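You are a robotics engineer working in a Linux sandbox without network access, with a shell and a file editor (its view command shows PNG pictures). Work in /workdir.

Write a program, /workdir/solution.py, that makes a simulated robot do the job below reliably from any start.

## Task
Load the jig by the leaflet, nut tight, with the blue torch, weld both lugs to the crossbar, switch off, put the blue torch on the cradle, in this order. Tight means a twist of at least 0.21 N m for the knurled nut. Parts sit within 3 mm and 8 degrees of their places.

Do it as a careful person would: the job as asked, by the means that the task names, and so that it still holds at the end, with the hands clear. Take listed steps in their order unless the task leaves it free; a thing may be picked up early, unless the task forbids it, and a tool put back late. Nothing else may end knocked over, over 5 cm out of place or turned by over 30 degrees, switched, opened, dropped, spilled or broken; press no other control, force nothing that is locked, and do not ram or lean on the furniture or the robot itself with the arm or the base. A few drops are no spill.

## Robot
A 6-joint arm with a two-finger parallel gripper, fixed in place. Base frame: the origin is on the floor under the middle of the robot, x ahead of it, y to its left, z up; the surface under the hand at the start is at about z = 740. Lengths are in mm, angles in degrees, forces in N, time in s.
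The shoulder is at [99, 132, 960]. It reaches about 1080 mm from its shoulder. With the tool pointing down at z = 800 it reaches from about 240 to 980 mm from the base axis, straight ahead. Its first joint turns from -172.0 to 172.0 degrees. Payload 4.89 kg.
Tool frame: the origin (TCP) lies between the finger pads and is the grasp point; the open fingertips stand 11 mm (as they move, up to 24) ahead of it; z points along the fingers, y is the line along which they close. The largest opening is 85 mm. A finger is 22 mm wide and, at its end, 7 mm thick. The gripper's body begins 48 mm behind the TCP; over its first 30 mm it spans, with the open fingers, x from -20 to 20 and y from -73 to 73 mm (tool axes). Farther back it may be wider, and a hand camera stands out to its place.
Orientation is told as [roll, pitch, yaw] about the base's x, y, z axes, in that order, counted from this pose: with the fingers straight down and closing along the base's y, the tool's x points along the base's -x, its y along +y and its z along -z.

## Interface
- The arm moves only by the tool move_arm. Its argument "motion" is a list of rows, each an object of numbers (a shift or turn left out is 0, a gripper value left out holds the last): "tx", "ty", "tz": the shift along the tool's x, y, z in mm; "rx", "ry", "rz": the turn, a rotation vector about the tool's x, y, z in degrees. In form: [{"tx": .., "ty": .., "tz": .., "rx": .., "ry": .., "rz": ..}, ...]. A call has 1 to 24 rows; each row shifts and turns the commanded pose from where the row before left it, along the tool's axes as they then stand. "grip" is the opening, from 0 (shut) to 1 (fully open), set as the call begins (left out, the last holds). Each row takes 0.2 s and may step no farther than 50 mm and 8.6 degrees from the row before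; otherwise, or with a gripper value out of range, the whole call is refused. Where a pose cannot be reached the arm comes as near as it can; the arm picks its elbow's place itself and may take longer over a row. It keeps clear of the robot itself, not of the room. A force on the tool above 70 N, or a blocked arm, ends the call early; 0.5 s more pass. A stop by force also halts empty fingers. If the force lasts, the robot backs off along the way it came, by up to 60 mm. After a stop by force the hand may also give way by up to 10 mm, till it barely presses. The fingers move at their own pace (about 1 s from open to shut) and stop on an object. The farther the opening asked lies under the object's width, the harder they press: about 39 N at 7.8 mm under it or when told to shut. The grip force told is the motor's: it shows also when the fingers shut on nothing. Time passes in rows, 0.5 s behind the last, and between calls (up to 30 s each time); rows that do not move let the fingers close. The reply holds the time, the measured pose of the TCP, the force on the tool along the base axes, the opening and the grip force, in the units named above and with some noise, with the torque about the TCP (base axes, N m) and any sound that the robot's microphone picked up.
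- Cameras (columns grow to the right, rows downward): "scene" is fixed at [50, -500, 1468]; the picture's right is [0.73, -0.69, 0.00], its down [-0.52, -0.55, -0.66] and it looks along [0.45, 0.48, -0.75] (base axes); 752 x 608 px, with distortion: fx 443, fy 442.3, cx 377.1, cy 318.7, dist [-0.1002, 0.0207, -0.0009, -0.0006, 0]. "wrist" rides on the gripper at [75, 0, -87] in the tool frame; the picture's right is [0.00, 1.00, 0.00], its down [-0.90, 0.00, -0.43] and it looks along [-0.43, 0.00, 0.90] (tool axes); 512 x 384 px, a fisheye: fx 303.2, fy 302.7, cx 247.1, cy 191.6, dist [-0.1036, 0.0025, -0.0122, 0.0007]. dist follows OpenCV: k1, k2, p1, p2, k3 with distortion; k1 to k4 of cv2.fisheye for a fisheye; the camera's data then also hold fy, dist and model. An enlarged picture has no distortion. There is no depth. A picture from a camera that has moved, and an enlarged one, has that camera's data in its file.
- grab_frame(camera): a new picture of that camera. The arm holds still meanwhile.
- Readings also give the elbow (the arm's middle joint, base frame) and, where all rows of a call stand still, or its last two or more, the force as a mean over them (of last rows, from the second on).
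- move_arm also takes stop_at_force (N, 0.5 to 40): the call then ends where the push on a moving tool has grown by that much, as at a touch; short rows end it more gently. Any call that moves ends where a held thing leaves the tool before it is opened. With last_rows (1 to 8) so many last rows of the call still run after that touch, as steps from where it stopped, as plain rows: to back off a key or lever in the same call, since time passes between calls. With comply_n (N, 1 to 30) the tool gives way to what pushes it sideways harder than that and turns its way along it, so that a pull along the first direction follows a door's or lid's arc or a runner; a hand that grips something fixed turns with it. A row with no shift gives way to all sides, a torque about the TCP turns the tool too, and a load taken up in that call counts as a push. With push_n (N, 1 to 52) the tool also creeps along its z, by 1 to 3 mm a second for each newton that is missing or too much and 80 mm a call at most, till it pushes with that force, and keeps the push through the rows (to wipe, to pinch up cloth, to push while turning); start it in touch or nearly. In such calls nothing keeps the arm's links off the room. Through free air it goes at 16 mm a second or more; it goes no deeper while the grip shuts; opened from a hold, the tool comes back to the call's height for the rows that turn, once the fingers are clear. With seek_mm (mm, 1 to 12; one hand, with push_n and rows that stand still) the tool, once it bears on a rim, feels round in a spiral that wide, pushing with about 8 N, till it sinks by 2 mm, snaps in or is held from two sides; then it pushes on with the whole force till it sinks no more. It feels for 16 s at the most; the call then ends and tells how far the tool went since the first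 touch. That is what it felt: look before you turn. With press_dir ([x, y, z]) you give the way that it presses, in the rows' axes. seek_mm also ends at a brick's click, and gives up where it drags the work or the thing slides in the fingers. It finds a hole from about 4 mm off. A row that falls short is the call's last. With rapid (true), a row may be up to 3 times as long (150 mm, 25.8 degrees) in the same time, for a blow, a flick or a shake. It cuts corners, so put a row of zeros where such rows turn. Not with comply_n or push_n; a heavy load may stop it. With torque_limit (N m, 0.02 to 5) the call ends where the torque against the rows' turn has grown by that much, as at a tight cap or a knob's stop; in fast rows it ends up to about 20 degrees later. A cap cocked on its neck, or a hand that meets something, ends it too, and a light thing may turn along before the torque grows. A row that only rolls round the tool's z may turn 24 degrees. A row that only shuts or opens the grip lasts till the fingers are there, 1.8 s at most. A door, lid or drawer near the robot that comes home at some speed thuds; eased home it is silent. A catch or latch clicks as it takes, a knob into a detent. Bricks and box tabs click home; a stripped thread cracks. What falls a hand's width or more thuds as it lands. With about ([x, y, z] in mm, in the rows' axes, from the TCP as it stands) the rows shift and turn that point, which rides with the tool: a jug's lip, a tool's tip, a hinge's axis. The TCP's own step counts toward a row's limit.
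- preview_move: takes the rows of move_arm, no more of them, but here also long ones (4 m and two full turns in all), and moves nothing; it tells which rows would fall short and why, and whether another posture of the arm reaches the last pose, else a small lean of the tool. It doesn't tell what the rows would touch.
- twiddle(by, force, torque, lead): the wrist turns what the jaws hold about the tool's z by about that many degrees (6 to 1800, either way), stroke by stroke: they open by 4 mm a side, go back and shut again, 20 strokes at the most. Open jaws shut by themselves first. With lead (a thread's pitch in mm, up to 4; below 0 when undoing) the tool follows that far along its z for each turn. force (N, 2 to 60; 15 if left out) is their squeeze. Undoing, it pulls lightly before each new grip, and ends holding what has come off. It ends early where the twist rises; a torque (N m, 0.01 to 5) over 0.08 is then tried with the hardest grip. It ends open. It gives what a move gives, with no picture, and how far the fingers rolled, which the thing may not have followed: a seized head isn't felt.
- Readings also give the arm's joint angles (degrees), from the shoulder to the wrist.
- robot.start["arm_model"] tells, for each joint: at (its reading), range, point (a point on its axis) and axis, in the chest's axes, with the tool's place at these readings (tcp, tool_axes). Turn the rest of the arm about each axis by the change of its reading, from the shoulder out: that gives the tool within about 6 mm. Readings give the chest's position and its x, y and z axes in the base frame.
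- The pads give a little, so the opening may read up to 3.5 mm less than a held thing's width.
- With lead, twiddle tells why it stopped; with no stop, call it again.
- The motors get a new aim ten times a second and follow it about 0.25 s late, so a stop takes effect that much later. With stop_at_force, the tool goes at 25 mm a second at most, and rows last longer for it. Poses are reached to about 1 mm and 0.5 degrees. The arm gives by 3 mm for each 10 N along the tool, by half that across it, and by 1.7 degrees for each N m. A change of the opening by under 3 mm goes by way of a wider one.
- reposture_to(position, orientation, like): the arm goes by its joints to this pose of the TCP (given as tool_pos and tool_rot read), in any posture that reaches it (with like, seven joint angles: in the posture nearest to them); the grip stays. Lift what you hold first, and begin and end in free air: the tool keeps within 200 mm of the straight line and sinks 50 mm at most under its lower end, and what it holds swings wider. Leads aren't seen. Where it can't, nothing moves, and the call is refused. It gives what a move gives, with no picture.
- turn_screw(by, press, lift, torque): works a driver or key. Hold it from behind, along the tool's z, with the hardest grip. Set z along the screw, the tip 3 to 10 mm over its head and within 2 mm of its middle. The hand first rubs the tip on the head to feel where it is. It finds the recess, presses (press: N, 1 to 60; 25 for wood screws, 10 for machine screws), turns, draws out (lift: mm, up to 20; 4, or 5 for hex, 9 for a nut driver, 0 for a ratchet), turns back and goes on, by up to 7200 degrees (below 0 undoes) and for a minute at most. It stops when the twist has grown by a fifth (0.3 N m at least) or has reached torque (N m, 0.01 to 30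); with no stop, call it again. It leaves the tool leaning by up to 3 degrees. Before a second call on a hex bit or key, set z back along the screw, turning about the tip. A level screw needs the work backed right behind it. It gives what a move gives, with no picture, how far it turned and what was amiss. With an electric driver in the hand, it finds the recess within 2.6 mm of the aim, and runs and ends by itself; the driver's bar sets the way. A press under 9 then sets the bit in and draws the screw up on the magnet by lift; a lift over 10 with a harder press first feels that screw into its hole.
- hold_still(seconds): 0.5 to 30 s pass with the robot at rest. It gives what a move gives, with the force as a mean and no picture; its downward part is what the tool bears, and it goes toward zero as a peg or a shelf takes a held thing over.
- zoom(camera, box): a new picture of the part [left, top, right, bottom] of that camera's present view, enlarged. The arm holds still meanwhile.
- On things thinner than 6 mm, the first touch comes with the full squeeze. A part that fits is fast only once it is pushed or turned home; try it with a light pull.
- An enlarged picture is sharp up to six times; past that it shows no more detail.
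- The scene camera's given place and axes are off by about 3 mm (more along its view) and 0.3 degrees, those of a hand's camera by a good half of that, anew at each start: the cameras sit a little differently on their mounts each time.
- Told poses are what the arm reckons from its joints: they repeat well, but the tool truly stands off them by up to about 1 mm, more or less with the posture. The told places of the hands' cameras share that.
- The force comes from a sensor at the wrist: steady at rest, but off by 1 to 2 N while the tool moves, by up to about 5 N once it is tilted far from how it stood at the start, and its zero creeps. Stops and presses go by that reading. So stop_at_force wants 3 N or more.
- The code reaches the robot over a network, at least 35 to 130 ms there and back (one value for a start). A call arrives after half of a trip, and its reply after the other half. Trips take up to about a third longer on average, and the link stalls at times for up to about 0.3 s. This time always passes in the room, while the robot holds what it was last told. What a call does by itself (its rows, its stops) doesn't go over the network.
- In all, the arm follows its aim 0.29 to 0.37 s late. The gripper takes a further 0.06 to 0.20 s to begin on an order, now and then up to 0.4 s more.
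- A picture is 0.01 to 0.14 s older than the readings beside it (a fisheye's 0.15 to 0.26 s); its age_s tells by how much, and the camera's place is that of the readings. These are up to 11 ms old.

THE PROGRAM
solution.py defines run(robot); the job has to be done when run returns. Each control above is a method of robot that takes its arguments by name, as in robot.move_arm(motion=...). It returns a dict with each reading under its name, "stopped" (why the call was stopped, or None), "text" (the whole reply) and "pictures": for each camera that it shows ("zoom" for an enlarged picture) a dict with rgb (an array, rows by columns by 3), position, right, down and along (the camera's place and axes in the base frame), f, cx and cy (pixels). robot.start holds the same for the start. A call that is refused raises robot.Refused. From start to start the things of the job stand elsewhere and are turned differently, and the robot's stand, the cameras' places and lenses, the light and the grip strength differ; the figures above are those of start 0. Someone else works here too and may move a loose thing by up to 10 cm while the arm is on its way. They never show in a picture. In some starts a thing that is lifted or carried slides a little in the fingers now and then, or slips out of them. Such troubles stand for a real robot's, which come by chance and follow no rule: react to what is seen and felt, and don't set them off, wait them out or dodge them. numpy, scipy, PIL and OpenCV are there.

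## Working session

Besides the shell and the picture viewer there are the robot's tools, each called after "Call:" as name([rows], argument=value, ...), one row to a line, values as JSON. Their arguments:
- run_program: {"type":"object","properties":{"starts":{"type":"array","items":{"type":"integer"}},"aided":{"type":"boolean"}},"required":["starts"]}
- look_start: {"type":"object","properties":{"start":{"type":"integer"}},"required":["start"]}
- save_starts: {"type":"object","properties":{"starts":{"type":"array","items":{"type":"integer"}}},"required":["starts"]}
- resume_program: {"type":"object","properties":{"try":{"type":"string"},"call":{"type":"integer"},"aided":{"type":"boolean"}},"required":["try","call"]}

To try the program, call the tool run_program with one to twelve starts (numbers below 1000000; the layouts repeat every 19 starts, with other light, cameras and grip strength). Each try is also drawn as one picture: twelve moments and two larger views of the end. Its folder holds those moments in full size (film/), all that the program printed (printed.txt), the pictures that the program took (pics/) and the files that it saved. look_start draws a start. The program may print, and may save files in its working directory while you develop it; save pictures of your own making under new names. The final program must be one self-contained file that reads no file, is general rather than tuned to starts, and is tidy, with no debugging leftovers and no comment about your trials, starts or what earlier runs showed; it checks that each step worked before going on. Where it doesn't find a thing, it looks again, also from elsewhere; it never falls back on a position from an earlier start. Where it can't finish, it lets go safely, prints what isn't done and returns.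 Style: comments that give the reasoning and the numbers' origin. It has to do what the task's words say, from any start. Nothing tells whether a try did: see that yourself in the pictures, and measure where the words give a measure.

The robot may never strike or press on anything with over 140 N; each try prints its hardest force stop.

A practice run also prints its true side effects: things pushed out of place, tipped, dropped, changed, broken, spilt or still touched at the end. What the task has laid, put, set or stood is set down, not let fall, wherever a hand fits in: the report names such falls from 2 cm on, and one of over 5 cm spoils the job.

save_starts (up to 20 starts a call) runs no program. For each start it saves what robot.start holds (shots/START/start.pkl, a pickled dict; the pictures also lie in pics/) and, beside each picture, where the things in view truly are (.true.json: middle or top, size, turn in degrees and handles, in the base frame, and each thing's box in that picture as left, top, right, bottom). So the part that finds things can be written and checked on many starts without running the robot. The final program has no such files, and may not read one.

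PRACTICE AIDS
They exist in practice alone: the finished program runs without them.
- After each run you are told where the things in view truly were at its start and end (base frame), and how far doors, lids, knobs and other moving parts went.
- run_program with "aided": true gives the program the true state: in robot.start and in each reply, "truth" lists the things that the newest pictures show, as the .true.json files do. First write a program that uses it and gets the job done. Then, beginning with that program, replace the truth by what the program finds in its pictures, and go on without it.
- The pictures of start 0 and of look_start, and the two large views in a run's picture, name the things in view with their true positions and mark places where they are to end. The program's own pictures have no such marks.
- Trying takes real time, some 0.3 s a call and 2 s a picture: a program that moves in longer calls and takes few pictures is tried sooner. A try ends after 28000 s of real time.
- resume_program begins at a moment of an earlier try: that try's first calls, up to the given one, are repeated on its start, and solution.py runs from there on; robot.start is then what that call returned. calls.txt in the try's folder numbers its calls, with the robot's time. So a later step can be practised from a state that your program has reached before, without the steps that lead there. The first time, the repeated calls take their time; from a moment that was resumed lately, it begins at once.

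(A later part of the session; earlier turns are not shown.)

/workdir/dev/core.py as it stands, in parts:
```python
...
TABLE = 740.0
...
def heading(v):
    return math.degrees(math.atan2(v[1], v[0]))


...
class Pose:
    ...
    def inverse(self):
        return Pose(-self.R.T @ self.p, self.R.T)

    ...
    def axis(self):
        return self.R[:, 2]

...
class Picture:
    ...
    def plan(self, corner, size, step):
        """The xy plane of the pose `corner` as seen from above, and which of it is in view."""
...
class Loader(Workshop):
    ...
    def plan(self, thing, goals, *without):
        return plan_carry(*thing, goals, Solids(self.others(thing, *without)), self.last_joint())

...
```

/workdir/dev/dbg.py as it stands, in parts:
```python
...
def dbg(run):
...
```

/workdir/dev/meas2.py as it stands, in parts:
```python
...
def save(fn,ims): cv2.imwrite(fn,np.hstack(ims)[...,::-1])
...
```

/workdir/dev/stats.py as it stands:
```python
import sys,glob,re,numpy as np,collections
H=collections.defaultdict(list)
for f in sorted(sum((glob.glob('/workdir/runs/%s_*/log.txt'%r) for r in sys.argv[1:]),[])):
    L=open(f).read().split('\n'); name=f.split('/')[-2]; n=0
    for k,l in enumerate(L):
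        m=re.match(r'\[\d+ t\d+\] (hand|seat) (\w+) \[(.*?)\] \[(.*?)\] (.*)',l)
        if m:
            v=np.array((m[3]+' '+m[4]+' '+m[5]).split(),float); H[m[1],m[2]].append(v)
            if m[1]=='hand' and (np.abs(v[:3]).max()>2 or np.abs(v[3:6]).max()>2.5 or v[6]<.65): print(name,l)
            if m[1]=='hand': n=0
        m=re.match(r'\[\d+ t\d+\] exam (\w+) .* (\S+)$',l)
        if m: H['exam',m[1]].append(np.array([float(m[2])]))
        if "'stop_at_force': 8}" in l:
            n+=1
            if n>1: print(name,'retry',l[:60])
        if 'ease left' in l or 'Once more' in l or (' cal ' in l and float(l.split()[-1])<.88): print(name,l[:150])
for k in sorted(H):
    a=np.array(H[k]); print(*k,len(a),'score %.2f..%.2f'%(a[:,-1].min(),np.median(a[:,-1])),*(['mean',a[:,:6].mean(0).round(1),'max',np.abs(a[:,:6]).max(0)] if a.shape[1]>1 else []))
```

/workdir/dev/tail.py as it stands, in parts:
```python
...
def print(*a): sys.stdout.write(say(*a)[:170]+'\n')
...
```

```bash
cd /workdir && cat dev/tail.py dev/drop.py dev/dbg.py dev/resume.py dev/build.py; cat /tmp/v1.py /tmp/t9.py; ls runs | tail -30
```

```text
# ================= DEBUG TAIL
import pickle, time, traceback, sys
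LOG=[]; _T=[0.0]; TRUTH={}
def fmt(v): return np.array2string(np.asarray(v,float),precision=1,suppress_small=True,floatmode='fixed').replace('  ',' ').replace('[ ','[')
class Spy:
    def __init__(s,r): s.r=r; s.start=r.start; s.Refused=r.Refused; s.n=0; s.job=None; s.z=0
    def __getattr__(s,name):
        f=getattr(s.r,name)
        def g(**kw):
            s.n+=1; s.z+=name=='zoom'; r=f(**kw); _T[0]=r.get('t',_T[0])
            for t in r.get('truth') or []:
                if 'centre' in t: TRUTH.setdefault(t['name'],[]).insert(0,t)
            if 'tool_pos' in r:
                opts={k:(round(v,2) if isinstance(v,float) else v) for k,v in kw.items() if k!='motion'}
                extra=[l[:110] for l in r['text'].split('\n') if l.startswith(('heard','fingers rolled','the tool went'))]
                j=s.job and s.job.jig
                LOG.append('  #%d t%.0f %s %d %s J%s rot%s F%s T%s op%.1f g%.0f %s %s'%(s.n,r['t'],name[:4],len(kw.get('motion',[])),opts or '',fmt(j.inverse(r['tool_pos']) if j else r['tool_pos']),fmt(r['tool_rot']),fmt(r['contact_force']),r['wrist_torque'],r['opening'],r['grasp_force'],(r['stopped'] or '')[:150],extra or ''))
            else: LOG.append('  #%d %s z%d'%(s.n,name,s.z))
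            return r
        return g
def say(*a):
    line='[%d t%.0f] '%(SPY.n,_T[0])+' '.join(map(str,a)); LOG.append(line); return line
def print(*a): sys.stdout.write(say(*a)[:170]+'\n')
PICS=[]
def keep(tag,pictures,**kw):
    PICS.append(dict(tag=tag,n=SPY.n,pics=[dict(lens={k:v for k,v in p.lens.items() if k!='rgb'},tool=(p.tool.p,p.tool.R),cam=(p.camera.p,p.camera.R),op=p.opening,n=p.n) for p in pictures],**kw))
def P(p): return (p.p,p.R)
def W(L): return [(a.name,b.p,b.R) for a,b in L]
def wrapf(owner,name,after):
    d=globals() if owner is None else None
    f=d[name] if d else getattr(owner,name)
    def g(*a,**k):
        r=f(*a,**k); after(r,*a); return r
    if d: d[name]=g
    else: setattr(owner,name,g)
def JJ(p): return fmt(SPY.job.jig.inverse(p))
wrapf(Arm,'picture',lambda r,*a: setattr(r,'n',SPY.z))
wrapf(None,'calibrate',lambda r,*a: say('cal',fmt(r[0].p),'%.1f'%heading(r[0].R[:,0]),fmt(r[1].p-CAMERA.p),'%.2f'%r[2]))
_ov=[None]
wrapf(Overview,'__init__',lambda r,o,p,c,h,*a: np.size(h)>1 and _ov.__setitem__(0,p))
wrapf(Workshop,'survey',lambda r,j: keep('survey',_ov[0],shape='jig',pose=P(j.jig),others=W(j.fixed),loose=W(j.loose)) or say('survey',len(j.fixed),*['%s%s%s'%(a.name[:3],fmt(j.jig.inverse(b.p).round()).replace('.0',''),'/%d'%angle(b.axis,Z) if b.axis[2]<.99 else '') for a,b in j.loose]))
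wrapf(None,'pinpoint',lambda r,part,g,pics,o: (say('exam',part.name,JJ(r[0].p),'tilt %.0f'%angle(r[0].axis,Z),'%.2f'%r[1]),keep('exam',pics,shape=part.name,pose=P(r[0]),guess=P(g),others=W(o))))
def _inf(r,sh,e,pic,o):
    say('hand',sh.name,fmt(pic.tool.R.T@(r[0].p-e.p)),fmt(pic.tool.R.T@turn_of(r[0].R@e.R.T)),'%.2f'%r[1]); keep('hand',[pic],shape=sh.name,pose=P(r[0]),guess=P(e),others=W(o))
wrapf(None,'in_fingers',_inf)
_last=[None]
wrapf(Workshop,'close_up',lambda r,*a:_last.__setitem__(0,r))
wrapf(Loader,'seat',lambda r,j,part,goal,*w:(say('seat',part.name,fmt(j.jig.R.T@(r[0].p-goal.p)),fmt(turn_of(r[0].R@goal.R.T)),'%.2f'%r[1]),keep('seat',_last[0],shape=part.name,pose=P(r[0]),guess=P(goal),others=W(j.others(*w)))))
wrapf(Welder,'locate_torch',lambda r,j:(say('torch',JJ(r.p),fmt(turn_of(j.jig.R.T@r.R@turn(Z*-90)))),keep('torch',_last[0],shape='torch',pose=P(r),guess=P(r),others=[])))
wrapf(None,'bead_cover',lambda r,a,b,seam: a is b or (say('bead',r.round(2)),keep('bead',[a,b],shape='lug',pose=P(seam),others=[])))
wrapf(Loader,'ease_home',lambda r,j,t: say('ease left %.1f'%(j.arm.pose.p[2]-t.p[2])))
_pick=Loader.pick
def pick(j,thing,pictures,plan):
    say('plan',thing[0].name,'c%.1f lean %d>%d op%d'%(plan.cost,angle((plan.start@plan.grip).axis,-Z),angle((plan.goal@plan.grip).axis,-Z),plan.opening),fmt(plan.grip.p),'to',JJ(plan.goal.p)); return _pick(j,thing,pictures,plan)
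Loader.pick=pick
STATES={}
def state(j): return dict(jig=P(j.jig),mount=P(j.arm.mount),fixed=W(j.fixed),loose=W(j.loose),surveys=j.surveys,live=j.live,home=j.home and P(j.home),lens={k:v for k,v in j.arm.lens.items() if k!='rgb'},held=j.held and (j.held[0].name,*P(j.held[1])))
_persist=Welder.persist
def persist(j,action,*a,**k):
    if j.jig: STATES[SPY.n]=state(j)
    say('==',action.__name__,a[0].name if a and hasattr(a[0],'name') else ''); return _persist(j,action,*a,**k)
Welder.persist=persist
wrapf(Workshop,'__init__',lambda r,j,robot:setattr(SPY,'job',j))
_run=run
def main(robot): _run(robot)
def run(robot):
    global SPY
    SPY=Spy(robot)
    try: main(SPY)
    except Exception: sys.stdout.write(say(traceback.format_exc()[-900:]))
    say('cpu %.0f'%time.process_time())
    open('log.txt','w').write('\n'.join(LOG)+'\n'); pickle.dump(dict(pics=PICS,states=STATES),open('dbg.pkl','wb'))

# ===== practice only: let parts go in mid-air to exercise the recovery
import random
_put=Loader.put; DROPPED=collections.Counter(); RNG=random.Random()
def put(j,goal,depth):
    part=j.held[0]
    if not DROPPED: RNG.seed(round(float(j.jig.p[0]*1000)))
    DROPPED['n']+=1
    if depth and DROPPED[part]<1 and RNG.random()<.75:
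        DROPPED[part]+=1
        mode=RNG.random()
        if mode<.65:
            up=RNG.uniform(20,70); j.arm.move(j.arm.pose.shifted(Z*up),10); say('DROP',part.name,'up %.0f'%up)
        else:
            j.rise(); room,points=Solids(j.others()),j.hand()
            top=way_out((goal@j.held[1]).shifted(Z*(depth+5)),points,room)[1]; rows=route(j.arm.pose,top,points,room)
            k=RNG.randint(1,len(rows)); j.arm.follow(rows[:k]); say('DROP',part.name,'row %d/%d'%(k,len(rows)),JJ(j.arm.pose.p))
        j.arm.grip(part.width+10); j.arm.grip(0); j.check()
    return _put(j,goal,depth)
Loader.put=put
import sys; sys.path.insert(0,'/workdir/dev')
from viz import *
import core,pickle,glob
SH={s.name:s for s in vars(core).values() if isinstance(s,Shape)}
def folder(run): return sorted(glob.glob('/workdir/runs/*'+run))[-1]
def zooms(run): return sorted(glob.glob(folder(run)+'/pics/*_zoom.png'),key=lambda f:int(f.split('/')[-1].split('_')[0]))
def things(L): return [(SH[n],Pose(p,R)) for n,p,R in L]
def dbg(run):
    f=folder(run); D=pickle.load(open(f+'/dbg.pkl','rb'))
    if '/010_' in f:
        ns=[int(l.split()[0][1:]) for l in open(f+'/log.txt') if l.strip().endswith('zoom')]
        for e in D['pics']:
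            for p in e['pics']: p['n']=ns.index(p['n'])+1
    for e in D['pics']:
        def load(e=e):
            out=[]
            for p in e['pics']:
                fn=zooms(run)[p['n']-1]
                q=Picture(dict(p['lens'],rgb=np.array(Image.open(fn).convert('RGB'))),p['tool'][0],p['op']); q.tool=Pose(*p['tool']); q.camera=Pose(*p['cam']); out.append(q)
            return out
        e['load']=load
    return D
def show(run,ns,size=400,cols=4,marks=True):
    D=dbg(run); ims=[]
    for e in D['pics']:
        if e['n'] in ns:
            ims+=[overlay(p,[(SH[e['shape']],Pose(*e['pose']))] if marks else [],things(e['others']),size=size,text='%s %d'%(e['tag'],e['n'])) for p in e['load']()]
    return ims
def raw(run,ns,size=400): return [Image.open(zooms(run)[n-1]).convert('RGB').resize((size,size)) for n in ns]
if __name__=='__main__':
    montage(show(sys.argv[1],list(map(int,sys.argv[2:]))),4)
"""python3 dev/resume.py RUN CALL test.py : builds solution.py that resumes with the state saved at that call; test.py defines test(job)"""
import sys,pickle,glob,base64,subprocess,zlib
run,call,test=sys.argv[1],int(sys.argv[2]),sys.argv[3]
f=sorted(glob.glob('/workdir/runs/*'+run))[-1]
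S=pickle.load(open(f+'/dbg.pkl','rb'))['states']
print('states at',sorted(S))
st=S[call]
code='''
import base64,zlib
ST=pickle.loads(zlib.decompress(base64.b64decode(%r)))
SH={s.name:s for s in list(globals().values()) if isinstance(s,Shape)}
def things(L): return [(SH[n],Pose(p,R)) for n,p,R in L]
def main(robot):
    robot.start=dict(robot.start,pictures={'wrist':dict(ST['lens'],rgb=np.zeros((384,512,3),np.uint8))})
    j=Welder(robot)
    j.jig,j.arm.mount,j.fixed,j.loose,j.surveys,j.live=Pose(*ST['jig']),Pose(*ST['mount']),things(ST['fixed']),things(ST['loose']),ST['surveys'],ST['live']
    j.home=ST['home'] and Pose(*ST['home']); j.held=ST['held'] and (SH[ST['held'][0]],Pose(*ST['held'][1:]))
    test(j)
'''%base64.b64encode(zlib.compress(pickle.dumps(st))).decode()
open('/tmp/_res.py','w').write(code)
subprocess.run(['python3','/workdir/dev/build.py','/workdir/dev/tail.py','/tmp/_res.py',test])
import glob,sys
src=''.join(open(f).read() for f in sorted(glob.glob('/workdir/dev/src/[0-9]*.py')))
open('/workdir/dev/core.py','w').write(src)
if len(sys.argv)>1:
    tail=''.join(open(f).read() for f in sys.argv[1:] if f!='final')
    open('/workdir/solution.py','w').write(src+tail)
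import sys; sys.path.insert(0,'/workdir/dev')
from dbg import *
run=sys.argv[1]; n=len(zooms(run)); print(n)
montage(raw(run,[int(a) for a in sys.argv[3:]],int(sys.argv[2])),3)
import sys; sys.path.insert(0,'/workdir/dev')
from viz import *; from data import *
import core,time
cv2.setNumThreads(1)
for s in map(int,sys.argv[1:]):
    S,M,jig=pictures(s); pics=[x['P'] for x in S[4:14]]
    T=[(getattr(core,NAMES[t['name']]),truth_pose(t),t) for t in M['things'].values() if t['name'] in NAMES]
    t0=time.time()
    ov=Overview(pics,jig((75,0,0)),(305,700),jig.R)
    out=['start %d'%s]
    fx=find_fixtures(ov,jig)
    if len(fx)<6: out.append('FIX %s'%[a.name for a,b in fx])
    decoys=Solids([(Shape().block((-112,40,0),(10,28,40)),jig),(Shape().block((0,0,-90),(75,36,40)),fx[-1][1])])
    got=find_parts(ov,{p:p.count for p in (BAR,STRAP,LUG,NUT,SPACER,PIN,BUSH)},[],fx,lambda p,q:p in (NUT,SPACER) and decoys.distance(q.p)[0]<0)
    t1=time.time()
    for sh,q in got:
        d=min(norm(q.p-b.p) for a,b,c in T if a is sh)
        if d>8: out.append('FP %s %s/%d'%(sh.name[:3],jig.inverse(q.p).astype(int),angle(q.axis,Z)))
    for a,b,t in T:
        if isinstance(a,Part) and not any(sh is a and norm(q.p-b.p)<8 for sh,q in got): out.append('MISS %s %s'%(a.name,jig.inverse(b.p).astype(int)))
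    for k in range(14,len(S),2):
        tag=S[k]['tag']; c=np.array(eval(tag[tag.index('['):])); part=getattr(core,NAMES[tag[6:tag.index('[')-1]])
        t=[t for a,b,t in T if a is part and norm(b.p-c)<1][0]
        i=min((i for i in range(len(got)) if got[i][0] is part),key=lambda i:norm(got[i][1].p-c),default=None)
        if i is None or norm(got[i][1].p-c)>30: continue
        q,sc=pinpoint(part,got[i][1],[S[k]['P'],S[k+1]['P']],fx+got[:i]+got[i+1:])
        out.append('%s %.2f %s %d/%d'%(part.name[:3],sc,(q.p-c).round(1),angle(q.axis,Z),t['tilt']) if sc<.75 or t['tilt'] or norm(q.p-c)>2 else '.')
        if sc>.4: got[i]=(part,q)
    got=[(p,squared(p,q)) for p,q in got]
    pickle.dump(([(a.name,b.p,b.R) for a,b in fx],[(a.name,b.p,b.R) for a,b in got]),open('/tmp/w%d.pkl'%s,'wb'))
    print(*out,'|',round(t1-t0),round(time.time()-t1),flush=True)
009_start34
009_start35
009_start36
009_start37
010_start20
010_start25
010_start31
011_start38
011_start40
011_start41
011_start42
011_start43
011_start45
011_start47
011_start52
011_start53
011_start54
011_start55
011_start56
012_start38
013_start42
013_start44
013_start45
013_start46
013_start47
013_start48
013_start49
013_start51
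013_start58
013_start60
```

```bash
cd /workdir && python3 dev/stats.py 013; grep -h -i bead runs/013_*/log.txt | head -40; grep -n -B25 "won't go" runs/013_start48/log.txt | cut -c1-220 | head -80
```

```text
013_start45 [130 t234] Once more: the crossbar has been moved
013_start45 [183 t332] Once more: the fingers met something on the way to the spacer
013_start45 [194 t351] Once more: the fingers met something on the way to the spacer
013_start45 [205 t369] Once more: the fingers met something on the way to the spacer
013_start45 [216 t388] Once more: the fingers met something on the way to the spacer
013_start45 [227 t407] Once more: the fingers met something on the way to the spacer
013_start45 [238 t425] Once more: the fingers met something on the way to the spacer
013_start47 [35 t70] Once more: the bush has been moved
013_start48 [42 t84] hand pin [1.8 -0.0 16.7] [0.3 -1.0 0.0] 0.87
013_start48 [46 t92] ease left 6.3
013_start48 [54 t108] ease left 4.5
013_start48 retry   #58 t114 move 11 {'stop_at_force': 8} J[-81.2 -1.6 76.3] r
013_start48 [59 t116] ease left 4.3
013_start48 retry   #63 t121 move 11 {'stop_at_force': 8} J[-80.4 -0.4 76.3] r
013_start48 [64 t123] ease left 4.4
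013_start48 retry   #68 t129 move 11 {'stop_at_force': 8} J[-80.9  0.2 76.2] r
013_start48 [69 t131] ease left 4.4
013_start48 retry   #73 t136 move 11 {'stop_at_force': 8} J[-82.1  0.4 76.1] r
013_start48 [74 t138] ease left 4.1
013_start48 retry   #78 t144 move 11 {'stop_at_force': 8} J[-80.2 -1.6 76.6] r
013_start48 [79 t145] ease left 4.6
013_start48 retry   #83 t151 move 11 {'stop_at_force': 8} J[-80.4 -1.1 76.2] r
013_start48 [84 t153] ease left 4.3
013_start48 retry   #88 t159 move 11 {'stop_at_force': 8} J[-79.7  0.6 76.2] r
013_start48 [89 t160] ease left 4.4
013_start48 retry   #93 t166 move 11 {'stop_at_force': 8} J[-81.0  1.0 76.0] r
013_start48 [94 t168] ease left 4.1
013_start48 retry   #98 t173 move 11 {'stop_at_force': 8} J[-82.4  0.5 75.8] r
013_start48 [99 t175] ease left 4.0
013_start48 retry   #103 t181 move 11 {'stop_at_force': 8} J[-82.1 -1.1 75.8] 
013_start48 [104 t182] ease left 3.9
013_start48 [105 t184] Once more: the pin won't go to its place
013_start48 [241 t424] Once more: the fingers met something on the way to the spacer
013_start48 [252 t444] Once more: the fingers met something on the way to the spacer
013_start48 [263 t463] Once more: the fingers met something on the way to the spacer
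013_start48 [274 t482] Once more: the fingers met something on the way to the spacer
013_start48 [285 t501] Once more: the fingers met something on the way to the spacer
013_start48 [296 t520] Once more: the fingers met something on the way to the spacer
013_start48 [307 t539] Once more: the fingers met something on the way to the spacer
013_start48 [318 t558] Once more: the fingers met something on the way to the spacer
013_start48 [329 t577] Once more: the fingers met something on the way to the spacer
013_start48 [340 t596] Once more: the fingers met something on the way to the spacer
013_start49 [275 t500] Once more: the nut has been moved
013_start51 [130 t232] Once more: the crossbar has been moved
013_start60 [89 t180] hand bush [-0.3 0.1 0.4] [0.0 -3.6 -0.0] 0.83
013_start60 [137 t271] hand crossbar [1.0 -0.1 4.3] [-0.0 3.2 -0.0] 0.87
exam bush 21 score 0.51..0.84
exam crossbar 12 score 0.70..0.87
exam lug 18 score 0.82..0.89
exam nut 10 score 0.83..0.88
exam pin 21 score 0.58..0.81
exam spacer 34 score 0.83..0.96
exam strap 9 score 0.88..0.96
hand bush 20 score 0.83..0.92 mean [-0.1  0.2  0.2  0.1 -0.2 -0. ] max [0.9 0.4 1.7 0.3 3.6 0.1]
hand crossbar 10 score 0.67..0.86 mean [ 0.1 -0.   0.5 -0.   0.3 -0. ] max [1.  0.3 4.3 0.1 3.2 0.2]
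hand lug 18 score 0.68..0.75 mean [ 0.1  0.1  0.2 -0.  -0.2  0.1] max [0.5 0.2 0.8 0.1 0.7 0.2]
hand nut 9 score 0.95..0.98 mean [-0.7  0.1  0.8 -0.   0.2  0. ] max [1.5 0.4 1.2 0.2 0.4 0. ]
hand pin 22 score 0.87..0.93 mean [-0.2  0.1  1.   0.1  0.2  0. ] max [ 1.8  0.3 16.7  0.3  1.   0. ]
hand spacer 18 score 0.95..0.98 mean [-0.2  0.1  0.3  0.  -0.4  0. ] max [0.8 0.3 0.9 0.1 0.8 0. ]
hand strap 9 score 0.87..0.93 mean [ 0.6  0.1 -0.6  0.   0.1 -0. ] max [1.  0.2 0.9 0.  0.2 0.1]
hand torch 36 score 0.80..0.85 mean [-0.2  0.  -0.1  0.   0.2  0. ] max [1.  0.3 0.8 0.2 1.6 0.2]
seat bush 20 score 0.80..0.89 mean [-0.1 -0.1 -0.8  0.1  0.   0. ] max [1.  1.1 1.5 0.3 0.3 0. ]
seat crossbar 10 score 0.69..0.80 mean [-0.3  0.2  0.3 -0.  -0.1  0. ] max [1.1 0.9 1.1 0.4 0.6 0.4]
seat lug 18 score 0.78..0.83 mean [ 0.1 -0.4 -0.4 -0.3  0.4  0. ] max [0.4 0.8 1.1 0.6 0.8 0.6]
seat nut 18 score 0.82..0.87 mean [0.1 0.1 0.  0.2 0.3 0. ] max [0.5 0.3 0.8 0.9 0.9 0. ]
seat pin 20 score 0.78..0.84 mean [ 0.   0.1 -0.3  0.   0.1  0. ] max [0.4 0.4 1.4 0.3 0.2 0. ]
seat spacer 18 score 0.92..0.95 mean [-0.1  0.  -1.   0.   0.3  0. ] max [0.4 0.5 1.7 0.5 0.5 0. ]
seat strap 9 score 0.85..0.89 mean [-0.  -0.3  0.  -0.1  0.6  0.4] max [0.5 1.  0.5 0.7 1.  0.7]
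[331 t759] bead [0.26 0.31 0.4  0.38 0.43 0.39 0.36 0.35]
[342 t782] bead [0.38 0.46 0.47 0.5  0.47 0.38 0.38 0.36]
[332 t736] bead [0.35 0.39 0.37 0.44 0.44 0.44 0.41 0.5 ]
[343 t758] bead [0.19 0.27 0.33 0.32 0.33 0.28 0.34 0.38]
[423 t915] bead [0.3  0.32 0.33 0.3  0.28 0.35 0.38 0.36]
[434 t938] bead [0.29 0.33 0.33 0.35 0.45 0.45 0.48 0.45]
[332 t763] bead [0.35 0.44 0.52 0.44 0.48 0.55 0.53 0.53]
[343 t786] bead [0.37 0.48 0.48 0.45 0.35 0.26 0.32 0.36]
[360 t806] bead [0.44 0.46 0.41 0.42 0.53 0.38 0.44 0.45]
[371 t829] bead [0.48 0.49 0.63 0.67 0.72 0.61 0.66 0.65]
[360 t813] bead [0.33 0.42 0.38 0.51 0.38 0.42 0.6  0.61]
[371 t837] bead [0.3  0.37 0.35 0.43 0.38 0.37 0.36 0.33]
[359 t805] bead [0.35 0.39 0.41 0.36 0.54 0.5  0.59 0.56]
[370 t828] bead [0.36 0.39 0.37 0.39 0.5  0.47 0.51 0.51]
[332 t749] bead [0.34 0.34 0.38 0.39 0.42 0.35 0.36 0.33]
[343 t772] bead [0.45 0.44 0.41 0.42 0.4  0.39 0.38 0.34]
[333 t803] bead [0.39 0.47 0.46 0.54 0.54 0.71 0.77 0.83]
[344 t826] bead [0.33 0.35 0.4  0.33 0.45 0.42 0.44 0.44]
101-  #85 t154 move 3 {'stop_at_force': 15} J[-80.4 -0.8 89.5] rot[0.2  1.1 -45.0] F[0.2 0.4 -1.4] T[-0.05, 0.04, -0.01] op11.5 g27  
102-  #86 t155 move 1 {'stop_at_force': 6} J[-79.2  0.4 88.8] rot[0.2  1.1 -45.0] F[-0.2 0.4 -1.0] T[-0.07, -0.03, 0.01] op11.5 g26  
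103-  #87 t156 move 1  J[-80.5  0.6 89.2] rot[0.2  1.7 -45.0] F[0.2 0.7 -1.2] T[-0.11, 0.02, 0.0] op11.5 g27  
104-  #88 t159 move 11 {'stop_at_force': 8} J[-79.7  0.6 76.2] rot[0.4  1.3 -45.0] F[0.5 0.0 0.5] T[-0.03, 0.16, 0.01] op11.5 g27 stopped in row 10: the force on the tool changed by as much as was asked; the commanded po
105-  #89 t160 move 5 {'stop_at_force': 16, 'comply_n': 2.5} J[-79.7  0.5 76.2] rot[0.5  1.3 -45.0] F[1.3 -0.1 0.6] T[0.0, 0.14, 0.01] op11.5 g27 stopped in row 5: the force on the tool changed by as much as was asked; t
106-[89 t160] ease left 4.4
107-  #90 t162 move 3 {'stop_at_force': 15} J[-80.0  0.4 88.9] rot[0.4  1.3 -45.0] F[0.6 0.5 -2.1] T[-0.08, 0.1, -0.01] op11.5 g27  
108-  #91 t163 move 1 {'stop_at_force': 6} J[-80.7  1.1 89.8] rot[-0.3  1.3 -45.0] F[1.1 0.1 -1.5] T[-0.03, 0.14, -0.01] op11.5 g27  
109-  #92 t164 move 1  J[-81.4  1.8 89.4] rot[0.4  1.3 -45.0] F[0.5 0.1 -1.7] T[-0.01, 0.06, -0.01] op11.5 g27  
110-  #93 t166 move 11 {'stop_at_force': 8} J[-81.0  1.0 76.0] rot[0.4  1.2 -45.0] F[0.3 -0.4 -0.4] T[-0.02, 0.04, 0.02] op11.5 g28 stopped in row 9: the force on the tool changed by as much as was asked; the commanded p
111-  #94 t168 move 5 {'stop_at_force': 16, 'comply_n': 2.5} J[-80.9  0.8 75.9] rot[0.4  1.2 -44.9] F[-2.8 1.7 13.5] T[0.03, 0.03, 0.02] op11.5 g27  
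112-[94 t168] ease left 4.1
113-  #95 t169 move 3 {'stop_at_force': 15} J[-81.0  1.4 83.4] rot[0.1  1.3 -45.0] F[-1.1 -0.7 -2.2] T[-0.08, 0.1, 0.0] op11.5 g27  
114-  #96 t170 move 1 {'stop_at_force': 6} J[-83.2  0.6 89.2] rot[0.3  1.2 -45.0] F[0.4 0.1 -1.7] T[-0.03, 0.02, 0.0] op11.5 g27  
115-  #97 t171 move 1  J[-82.6 -0.1 89.9] rot[0.3  1.2 -45.0] F[0.3 0.5 -1.6] T[-0.07, 0.04, 0.0] op11.5 g26  
116-  #98 t173 move 11 {'stop_at_force': 8} J[-82.4  0.5 75.8] rot[0.3  1.2 -45.0] F[0.1 -0.1 -0.1] T[-0.01, 0.03, 0.01] op11.5 g26 stopped in row 10: the force on the tool changed by as much as was asked; the commanded 
117-  #99 t175 move 4 {'stop_at_force': 16, 'comply_n': 2.5} J[-82.0  0.4 75.8] rot[-0.1  1.5 -45.0] F[0.3 -0.1 0.4] T[0.02, 0.01, 0.01] op11.5 g26 stopped in row 4: the force on the tool changed by as much as was asked;
118-[99 t175] ease left 4.0
119-  #100 t176 move 3 {'stop_at_force': 15} J[-82.6  0.4 89.3] rot[0.3  1.1 -45.0] F[0.7 0.4 -1.9] T[-0.07, 0.11, 0.0] op11.5 g27  
120-  #101 t177 move 1 {'stop_at_force': 6} J[-82.5 -0.9 89.2] rot[0.3  1.1 -45.0] F[1.0 0.0 -2.1] T[0.0, 0.14, 0.0] op11.5 g27  
121-  #102 t178 move 1  J[-82.4 -1.0 88.9] rot[-0.1  1.5 -45.0] F[1.0 0.1 -1.8] T[0.0, 0.15, 0.0] op11.5 g27  
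122-  #103 t181 move 11 {'stop_at_force': 8} J[-82.1 -1.1 75.8] rot[0.1  1.5 -45.0] F[0.4 0.8 0.3] T[-0.05, 0.04, 0.0] op11.5 g27 stopped in row 10: the force on the tool changed by as much as was asked; the commanded po
123-  #104 t182 move 4 {'stop_at_force': 16, 'comply_n': 2.5} J[-82.2 -0.9 75.7] rot[0.2  1.5 -45.0] F[1.1 1.0 0.9] T[-0.06, 0.04, 0.01] op11.5 g27 stopped in row 4: the force on the tool changed by as much as was asked;
124-[104 t182] ease left 3.9
125-  #105 t184 move 3 {'stop_at_force': 15} J[-82.1 -1.7 88.5] rot[0.4  1.2 -44.9] F[0.5 0.3 -2.4] T[-0.05, 0.06, -0.01] op11.5 g26  
126:[105 t184] Once more: the pin won't go to its place
```

```bash
cd /workdir && sed -n 38,70p runs/013_start48/log.txt | cut -c1-200; sed -n 126,160p runs/013_start48/log.txt | cut -c1-200; grep -n "survey" runs/013_*/log.txt | cut -c1-330
```

```text
[32 t65] plan pin c0.0 lean 0>0 op28 [0.0 0.0 29.5] to [-85.0  0.0 23.0]
  #33 t68 move 6 {'grip': 0.33} J[186.7 285.0 100.3] rot[-0.2 0.1 -0.2] F[-0.3 0.6 0.4] T[-0.08, -0.04, 0.0] op27.5 g0  
  #34 t70 move 4 {'stop_at_force': 6} J[187.7 286.0 83.5] rot[-0.2 0.1 -0.2] F[-0.2 -0.1 0.2] T[0.0, -0.03, 0.02] op27.5 g0  
  #35 zoom z17
  #36 t71 move 1  J[187.2 286.4 85.7] rot[0.3 0.1 0.3] F[0.3 0.8 -0.1] T[-0.11, 0.04, 0.0] op27.5 g0  
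  #37 t73 move 10 {'stop_at_force': 6} J[187.2 286.3 50.2] rot[-0.2 0.1 0.3] F[-0.3 0.4 0.2] T[-0.05, -0.05, 0.02] op27.5 g0  
  #38 t75 move 1 {'grip': 0.0} J[187.2 286.3 50.3] rot[-0.2 0.1 -0.2] F[-0.4 0.6 0.3] T[-0.06, -0.06, 0.01] op12.0 g27  
  #39 t77 move 9 {'stop_at_force': 15} J[187.0 285.9 85.0] rot[-0.2 0.1 0.3] F[0.0 0.5 -1.1] T[-0.08, 0.0, -0.01] op11.5 g27  
  #40 t81 move 7 {'stop_at_force': 15} J[186.1 286.7 153.8] rot[-0.2 0.1 0.3] F[-0.2 0.8 -2.2] T[-0.11, -0.03, -0.01] op11.5 g27  
  #41 t84 move 12  J[-84.8  1.0 152.2] rot[-0.2 -0.1 -44.9] F[0.8 0.3 -1.5] T[-0.03, 0.12, 0.0] op11.5 g27  
  #42 zoom z18
[42 t84] hand pin [1.8 -0.0 16.7] [0.3 -1.0 0.0] 0.87
  #43 t88 move 9 {'stop_at_force': 6} J[-83.0 -0.0 88.0] rot[0.5  0.7 -45.4] F[0.4 0.4 -0.9] T[-0.07, 0.07, 0.01] op11.5 g27  
  #44 t88 move 1  J[-82.2 -0.5 87.5] rot[0.2  1.1 -44.9] F[0.8 1.0 -1.6] T[-0.04, 0.03, 0.0] op11.5 g27  
  #45 t91 move 11 {'stop_at_force': 8} J[-82.0 -0.1 76.6] rot[0.1  1.0 -44.9] F[-0.2 0.2 0.8] T[-0.02, -0.01, 0.01] op11.5 g27 stopped in row 8: the force on the tool changed by as much as was asked; 
  #46 t92 move 6 {'stop_at_force': 16, 'comply_n': 2.5} J[-82.0 -0.1 76.3] rot[0.1  1.1 -44.9] F[0.0 0.4 0.5] T[-0.07, -0.01, 0.01] op11.5 g27 stopped in row 6: the force on the tool changed by as muc
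[46 t92] ease left 6.3
  #47 t94 move 3 {'stop_at_force': 15} J[-82.1 -0.2 87.3] rot[0.1  1.1 -44.9] F[0.5 0.2 -2.1] T[-0.01, 0.07, -0.01] op11.5 g26  
  #48 t98 move 9 {'stop_at_force': 15} J[-82.6 -0.2 170.5] rot[0.1  1.0 -44.9] F[-0.2 0.6 -1.7] T[-0.09, -0.03, -0.01] op11.5 g27  
  #49 t99 move 3  J[-81.9 -0.9 169.9] rot[0.4  0.8 -45.3] F[0.3 0.5 -0.9] T[-0.08, 0.05, -0.01] op11.5 g26  
  #50 zoom z19
[50 t99] hand pin [0.7 0.2 1.9] [-0.0 -0.2 -0.0] 0.87
  #51 t103 move 11 {'stop_at_force': 6} J[-81.4 -0.5 89.8] rot[0.0  1.3 -44.8] F[0.3 0.4 -1.0] T[-0.06, 0.05, 0.02] op11.5 g27  
  #52 t104 move 1  J[-80.8 -0.1 89.4] rot[0.6  1.3 -45.2] F[0.6 0.7 -0.5] T[-0.11, 0.09, 0.01] op11.5 g27  
  #53 t106 move 11 {'stop_at_force': 8} J[-81.6 -0.0 76.7] rot[0.5  1.3 -45.1] F[0.3 0.7 -0.1] T[-0.1, 0.04, 0.01] op11.5 g27 stopped in row 10: the force on the tool changed by as much as was asked; 
  #54 t108 move 5 {'stop_at_force': 16, 'comply_n': 2.5} J[-81.6  0.1 76.3] rot[0.5  1.3 -45.1] F[1.1 0.3 -0.4] T[-0.06, 0.11, 0.01] op11.5 g27 stopped in row 5: the force on the tool changed by as mu
[54 t108] ease left 4.5
  #55 t110 move 3 {'stop_at_force': 15} J[-81.1 -0.5 89.1] rot[0.5  1.3 -45.1] F[-0.2 0.1 -1.6] T[-0.02, -0.02, -0.01] op11.5 g27  
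  #56 t110 move 1 {'stop_at_force': 6} J[-81.0 -0.4 88.8] rot[-0.2  1.3 -45.2] F[0.2 0.1 -1.6] T[-0.02, 0.03, -0.01] op11.5 g27  
  #57 t111 move 1  J[-82.1 -0.8 90.2] rot[0.4  1.3 -44.8] F[0.2 -0.1 -1.2] T[0.02, 0.03, 0.01] op11.5 g27  
  #58 t114 move 11 {'stop_at_force': 8} J[-81.2 -1.6 76.3] rot[0.4  1.2 -44.8] F[0.6 0.9 0.1] T[-0.05, -0.05, 0.0] op11.5 g26 stopped in row 10: the force on the tool changed by as much as was asked; 
  #59 t116 move 5 {'stop_at_force': 16, 'comply_n': 2.5} J[-81.3 -1.3 76.1] rot[0.4  1.3 -44.8] F[0.2 0.7 0.5] T[-0.01, 0.05, 0.0] op11.5 g26 stopped in row 5: the force on the tool changed by as much
[59 t116] ease left 4.3
[105 t184] Once more: the pin won't go to its place
  #106 t188 move 9 {'stop_at_force': 15} J[-82.6 -0.6 173.1] rot[0.4  1.1 -45.0] F[-0.4 -0.1 -1.8] T[0.01, -0.05, -0.01] op11.5 g26  
  #107 t191 move 10  J[-56.0 -360.3 172.6] rot[0.2  1.2 -44.9] F[0.2 0.6 -2.1] T[-0.07, 0.06, 0.01] op11.5 g27  
  #108 t195 move 8 {'stop_at_force': 6} J[-55.6 -360.8  93.2] rot[0.2  1.1 -44.9] F[0.3 0.8 -1.1] T[-0.12, 0.04, 0.01] op11.5 g27  
  #109 t198 move 16 {'stop_at_force': 6} J[-55.7 -360.8  73.3] rot[0.1  1.1 -44.9] F[0.4 0.3 -0.2] T[-0.05, 0.05, 0.01] op11.5 g27 stopped in row 12: the force on the tool changed by as much as was as
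  #110 t199 move 1 {'grip': 0.24} J[-56.2 -360.3  73.5] rot[0.5  1.5 -44.9] F[0.2 0.5 -0.3] T[-0.08, 0.03, 0.01] op19.9 g0  
  #111 t201 move 4 {'stop_at_force': 15} J[-56.4 -361.0  90.3] rot[0.5  1.5 -44.9] F[0.2 0.9 -0.3] T[-0.13, 0.03, -0.02] op19.9 g0  
  #112 t203 move 3 {'stop_at_force': 15} J[-56.4 -361.4 114.2] rot[0.5  1.5 -44.9] F[0.7 0.1 -1.3] T[-0.01, 0.1, 0.0] op19.9 g0  
  #113 t205 move 5 {'grip': 1.0} J[-60.4 -427.1 159.5] rot[0.1 -5.0 -60.1] F[0.1 0.5 0.1] T[-0.06, 0.02, 0.0] op84.8 g0  
  #114 zoom z20
  #115 t207 move 6 {'grip': 1.0} J[-26.8 -300.9 159.0] rot[0.1 -5.0 -60.1] F[0.2 0.1 -0.3] T[-0.01, 0.01, 0.01] op84.8 g0  
  #116 zoom z21
[116 t207] exam pin [-57.8 -359.1  18.2] tilt 0 0.68
[116 t207] plan pin c0.0 lean 0>0 op28 [0.0 0.0 29.5] to [-85.0  0.0 23.0]
  #117 t210 move 6 {'grip': 0.33} J[-57.3 -359.6  99.6] rot[-0.2 -0.2 -60.0] F[0.4 0.1 0.0] T[-0.01, 0.05, 0.02] op27.9 g0  
  #118 t211 move 4 {'stop_at_force': 6} J[-58.0 -358.8  84.4] rot[-0.2 -0.2 -60.0] F[-0.1 0.0 0.0] T[0.01, -0.02, 0.02] op27.9 g0  
  #119 zoom z22
  #120 t212 move 1  J[-58.0 -358.8  85.8] rot[0.0  0.3 -60.0] F[0.4 0.0 -0.6] T[-0.01, 0.05, 0.02] op27.9 g0  
  #121 t215 move 10 {'stop_at_force': 6} J[-56.9 -359.5  49.9] rot[0.0  0.3 -60.0] F[-0.4 -0.2 0.4] T[0.02, -0.05, 0.01] op27.9 g0  
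  #122 t216 move 1 {'grip': 0.0} J[-56.9 -359.5  50.0] rot[0.0  0.3 -60.0] F[-0.1 -0.1 0.4] T[0.0, -0.02, 0.02] op12.0 g28  
  #123 t219 move 9 {'stop_at_force': 15} J[-57.4 -359.3  85.4] rot[0.5  0.0 -60.0] F[0.6 0.7 -1.8] T[-0.09, 0.08, -0.01] op12.0 g26  
  #124 t222 move 7 {'stop_at_force': 15} J[-57.8 -358.7 153.4] rot[0.5  0.0 -60.0] F[0.1 -0.3 -1.7] T[0.04, 0.0, -0.01] op12.0 g27  
  #125 t225 move 11  J[-85.7 -0.9 151.8] rot[-0.4 -0.1 -44.9] F[0.1 0.2 -1.0] T[-0.03, 0.01, 0.0] op12.0 g27  
  #126 zoom z23
[126 t225] hand pin [-0.8 0.3 -0.3] [0.2 0.2 -0.0] 0.92
  #127 t230 move 11 {'stop_at_force': 6} J[-85.1  0.1 70.4] rot[0.3  0.0 -44.9] F[0.5 0.4 -1.0] T[-0.05, 0.07, 0.03] op12.0 g27  
  #128 t230 move 1  J[-85.3  0.1 70.2] rot[0.3 -0.7 -44.9] F[0.2 0.4 -0.5] T[-0.06, 0.04, 0.02] op12.0 g27  
  #129 t233 move 11 {'stop_at_force': 8} J[-84.9 -0.4 51.9] rot[0.1 -0.3 -45.4] F[1.7 0.3 0.1] T[-0.04, 0.0, 0.02] op12.0 g27 stopped in row 11: the force on the tool changed by as much as was asked; 
  #130 t234 move 1 {'grip': 0.24} J[-85.5 -1.1 52.0] rot[0.5  0.0 -45.4] F[0.3 0.3 -0.7] T[-0.04, 0.04, 0.01] op19.9 g0  
  #131 t237 move 8 {'stop_at_force': 15} J[-85.3 -1.4 88.2] rot[0.5  0.0 -45.4] F[0.6 0.1 0.0] T[-0.01, 0.1, -0.01] op19.9 g0  
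  #132 t239 move 3 {'stop_at_force': 15} J[-85.7 -1.6 112.9] rot[0.5  0.0 -45.4] F[-0.1 0.6 -0.4] T[-0.08, -0.01, -0.01] op19.9 g0  
  #133 t240 move 5 {'grip': 1.0} J[-85.1 -66.0 164.7] rot[-0.1 -4.9 -59.8] F[0.6 0.8 -0.3] T[-0.11, 0.07, -0.01] op85.3 g0  
  #134 zoom z24
  #135 t242 move 6 {'grip': 1.0} J[-51.3 58.0 163.7] rot[0.0 -5.2 -59.8] F[0.1 -0.2 0.2] T[0.03, 0.0, 0.01] op85.3 g0  
  #136 zoom z25
runs/013_start42/log.txt:32:[28 t44] survey 7 pin[162 221 18] spa[-127 -309  -7] spa[69 -177  -7] cro[41 146  3] str[84 259  6] pin[-27 -12 34] nut[140 447 -8] lug[-44 -428  4] lug[-46 -347  6] bus[31 361 21] bus[114 338 22]
runs/013_start44/log.txt:32:[28 t42] survey 7 spa[-20 -477  -7] spa[97 -189  -7] pin[73 459 19] cro[-24 146  3] nut[146 386 -8] bus[12 312 21] lug[-15 -348  5] pin[32 -11 34] bus[191 303  8] lug[-15 -268  2] str[62 288  4]
runs/013_start45/log.txt:32:[28 t42] survey 6 spa[174 -29 -7] cro[-42 154  4] spa[106 -283  -7] str[105 269  6] bus[-139  69  8] bus[-147 207  8] pin[1 260 34] lug[-0 -375  6] lug[35 -303  6] nut[150 332  5] pin[179 381 20]
runs/013_start45/log.txt:177:[149 t262] survey 10 spa[106 -283  -7] spa[174 -29 -6] cro[44 170  4] lug[35 -303  6] lug[-0 -375  7] str[104 269  8] nut[150 332  4]
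runs/013_start46/log.txt:32:[28 t43] survey 7 spa[34 -333  -7] spa[ 2 -176  -7] cro[93 169  4] pin[-150 236  19] str[96 308  7] bus[-97 324 21] bus[-48 374 22] lug[-59 -268  3] pin[59 29 35] nut[122 434  6] lug[-60 -349  4]
runs/013_start47/log.txt:32:[28 t42] survey 7 pin[-72 -21 34] spa[-65 -468  -5] spa[133 -164  -8] cro[1 159  4] lug[20 -474  4] lug[47 -397  6] str[49 276  6] nut[189 237 -5]/22 bus[192 168  9] pin[140 433 20] bus[-76 -22  9]
runs/013_start47/log.txt:64:[56 t97] survey 7 spa[-65 -468  -5] cro[0 159  4] nut[188 236 -7] str[49 275  7] spa[132 -164  -7] lug[48 -397  4] pin[139 433 21] lug[21 -473  5] pin[-72 -21 35] bus[193 168  9] bus[120 314 -6]/82
runs/013_start48/log.txt:32:[28 t43] survey 7 spa[178 -24 -6] spa[187 -141  -6] cro[0 160  4] bus[-74 105  8] bus[192 226  8] pin[187 285 19] pin[-50 371 33] str[92 276  6] lug[81 -424  6] lug[59 -347  6] nut[135 452 -9]
runs/013_start49/log.txt:32:[28 t43] survey 6 bus[-146  65  7] spa[30 -182  -6] pin[-45 293 33] str[75 342  7] nut[192 319 -8] lug[-75 -322  4] spa[84 -107  -6] cro[-18 139  4] pin[188 199 19] lug[-69 -403  4] bus[11 429 21]
runs/013_start49/log.txt:354:[296 t530] survey 16 nut[220 252 -8]
runs/013_start51/log.txt:32:[28 t40] survey 7 spa[85 -319  -7] cro[10 156  4] spa[-145 -442  -1]/27 nut[186 267 -5]/12 lug[-89 -430  3] str[104 277  6] pin[122 442 19] pin[3 -32 34] bus[67 333 22] bus[157 358  9] lug[-79 -350  3]
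runs/013_start51/log.txt:179:[151 t260] survey 11 spa[-145 -442  -1]/27 spa[85 -319  -7] nut[185 266 -6] str[104 276  7] lug[-78 -349  4] cro[71 154  3] lug[-89 -430  3]
runs/013_start58/log.txt:32:[28 t41] survey 7 bus[146 229  8] spa[31 -403  -7] cro[-34 147  4] spa[-124 -274  -7] pin[-153 247  18] bus[-138  38  9] nut[196 283 -8] str[80 275  5] lug[-83 -399  4] pin[41 48 34] lug[-70 -319  3]
runs/013_start60/log.txt:32:[28 t45] survey 7 spa[-106 -106  -6] cro[-43 141  4] spa[-111 -356  -1]/29 nut[193 306 -7] pin[168 145 20] str[113 257  5] lug[-68 -389  4] lug[-34 -315  5] pin[41 8 35] bus[109 421  8] bus[-118 340  -6]/88
```

```bash
cd /workdir && cat dev/viz.py | head -60; cat > /tmp/t20.py <<'EOF'
import sys; sys.path.insert(0,'/workdir/dev')
from dbg import *
ims=[]
for run in sys.argv[1:]:
    D=dbg(run); e=[e for e in D['pics'] if e['tag']=='survey'][0]
    pics=e['load'](); jig=Pose(*e['pose'])
    corner=jig@Pose((-230,-620,-12),np.eye(3))
    W,H=608,800
    acc=np.zeros((H,W,3)); wt=np.zeros((H,W))+1e-9
    for p in pics:
        rgb,ins=p.plan(corner,(W,H),1.0)
        x,y=np.meshgrid(np.arange(W),np.arange(H)); c=corner.inverse(p.camera.p+p.camera.axis*(TABLE-p.camera.p[2])/p.camera.axis[2])
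        w=ins*np.exp(-((x-c[0])**2+(y-c[1])**2)/2000.)
        w=ins*1.0/(1+((x-c[0])**2+(y-c[1])**2)/1e3)**6
        acc+=rgb*w[...,None]*1e9; wt+=w*1e9
    im=(acc/wt[...,None]); im=255*(im/255)**0.6
    im=Image.fromarray(im.clip(0,255).astype(np.uint8)[::-1]).resize((W*5//8,H*5//8)); ims.append(im)
    cr=dict((n,Pose(p,R)) for n,p,R in e['others'])
    print(run,[n for n in cr], jig.inverse(cr['cradle'].p).round(), round(heading((jig.R.T@cr['cradle'].R)[:,0])))
M=Image.new('RGB',(ims[0].width*4,ims[0].height*((len(ims)+3)//4)))
for i,im in enumerate(ims): M.paste(im,(i%4*im.width,i//4*im.height))
M.save('/tmp/a.png')
EOF
OMP_NUM_THREADS=1 python3 /tmp/t20.py 013_start45 013_start48 013_start42 013_start44 013_start46 013_start49 013_start51 013_start60
```

```text
from core import *
from PIL import Image, ImageDraw
def overlay(pic,items,others=(),crop=None,size=512,text=''):
    """items: list of (shape,pose); crop: (centre point, half mm)"""
    H,W=pic.rgb.shape[:2]; box=(0,0,W,H)
    if crop is not None:
        c=pic.project(crop[0])[0]; h=crop[1]*pic.lens['f']/norm(np.array(crop[0])-pic.camera.p); box=(c[0]-h,c[1]-h,c[0]+h,c[1]+h)
    k=size/(box[2]-box[0]); A=np.array([[k,0,-k*box[0]],[0,k,-k*box[1]]])
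    im=Image.fromarray(cv2.warpAffine(pic.rgb,A,(size,int(k*(box[3]-box[1])+.5)),flags=cv2.INTER_CUBIC)); d=ImageDraw.Draw(im)
    for shape,pose in items:
        s=Sighting(pic,shape,pose,others)
        if len(s.points):
            for u,v in pic.project(pose(s.points))@A[:,:2].T+A[:,2]: d.rectangle([u-.5,v-.5,u+.5,v+.5],fill=(0,255,0))
    d.text((2,2),text,fill='yellow'); return im
def montage(ims,cols,out='/tmp/a.png'):
    w=max(i.width for i in ims); h=max(i.height for i in ims)
    W=Image.new('RGB',(w*cols,h*((len(ims)+cols-1)//cols)))
    for k,i in enumerate(ims): W.paste(i,((k%cols)*w,(k//cols)*h))
    W.save(out)
def rect(pic,pose,hx,hy,z=0,res=.4,grid=10):
    x,y=np.meshgrid(np.arange(-hx,hx+1e-6,res),np.arange(hy,-hy-1e-6,-res)); P=pose(np.c_[x.ravel(),y.ravel(),np.full(x.size,z)])
    uv=pic.project(P).reshape(*x.shape,2).astype(np.float32)
    im=Image.fromarray(cv2.remap(pic.rgb,uv[...,0],uv[...,1],cv2.INTER_CUBIC)); d=ImageDraw.Draw(im)
    if grid:
        for gx in range(-int(hx//grid)*grid,int(hx)+1,grid):
            for gy in range(-int(hy//grid)*grid,int(hy)+1,grid):
                u,v=(gx+hx)/res,(hy-gy)/res; big=gx%(5*grid)==0 and gy%(5*grid)==0
                d.rectangle([u-big,v-big,u+big,v+big],fill=(255,255,0) if gx or gy else (255,0,0))
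    return im
def matched(pic,shape,pose,others=(),box=None,size=600):
    H,W=pic.rgb.shape[:2]; box=box or (0,0,W,H); k=size/(box[3]-box[1]); A=np.array([[k,0,-k*box[0]],[0,k,-k*box[1]]])
    im=Image.fromarray(cv2.warpAffine(pic.rgb,A,(int(k*(box[2]-box[0])),size),flags=cv2.INTER_CUBIC)); d=ImageDraw.Draw(im)
    s=Sighting(pic,shape,pose,others); tol=max(.5,.8*pic.pixel(pose.p)); off,w,_=s.match(pose,2*tol,True); g=np.sqrt(w)*np.clip(2-abs(off)/tol,0,1)
    for (u,v),q in zip(pic.project(pose(s.points))@A[:,:2].T+A[:,2],g): d.ellipse([u-1.2,v-1.2,u+1.2,v+1.2],fill=(0,255,0) if q>.6 else (255,0,255))
    return im
013_start45 ['jig', 'pin board', 'lug board', 'torch', 'lead', 'cradle'] [ 210. -331.   80.] 90
013_start48 ['jig', 'pin board', 'lug board', 'leaflet', 'torch', 'lead', 'cradle'] [ 210. -331.   79.] 90
013_start42 ['jig', 'pin board', 'lug board', 'leaflet', 'torch', 'lead', 'cradle'] [ 210. -331.   79.] 90
013_start44 ['jig', 'pin board', 'lug board', 'leaflet', 'torch', 'lead', 'cradle'] [ 210. -331.   78.] 90
013_start46 ['jig', 'pin board', 'lug board', 'leaflet', 'torch', 'lead', 'cradle'] [ 210. -331.   80.] 90
013_start49 ['jig', 'pin board', 'lug board', 'torch', 'lead', 'cradle'] [ 210. -330.   79.] 90
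013_start51 ['jig', 'pin board', 'lug board', 'leaflet', 'torch', 'lead', 'cradle'] [ 210. -331.   79.] 90
013_start60 ['jig', 'pin board', 'lug board', 'leaflet', 'torch', 'lead', 'cradle'] [ 210. -331.   80.] 90
```

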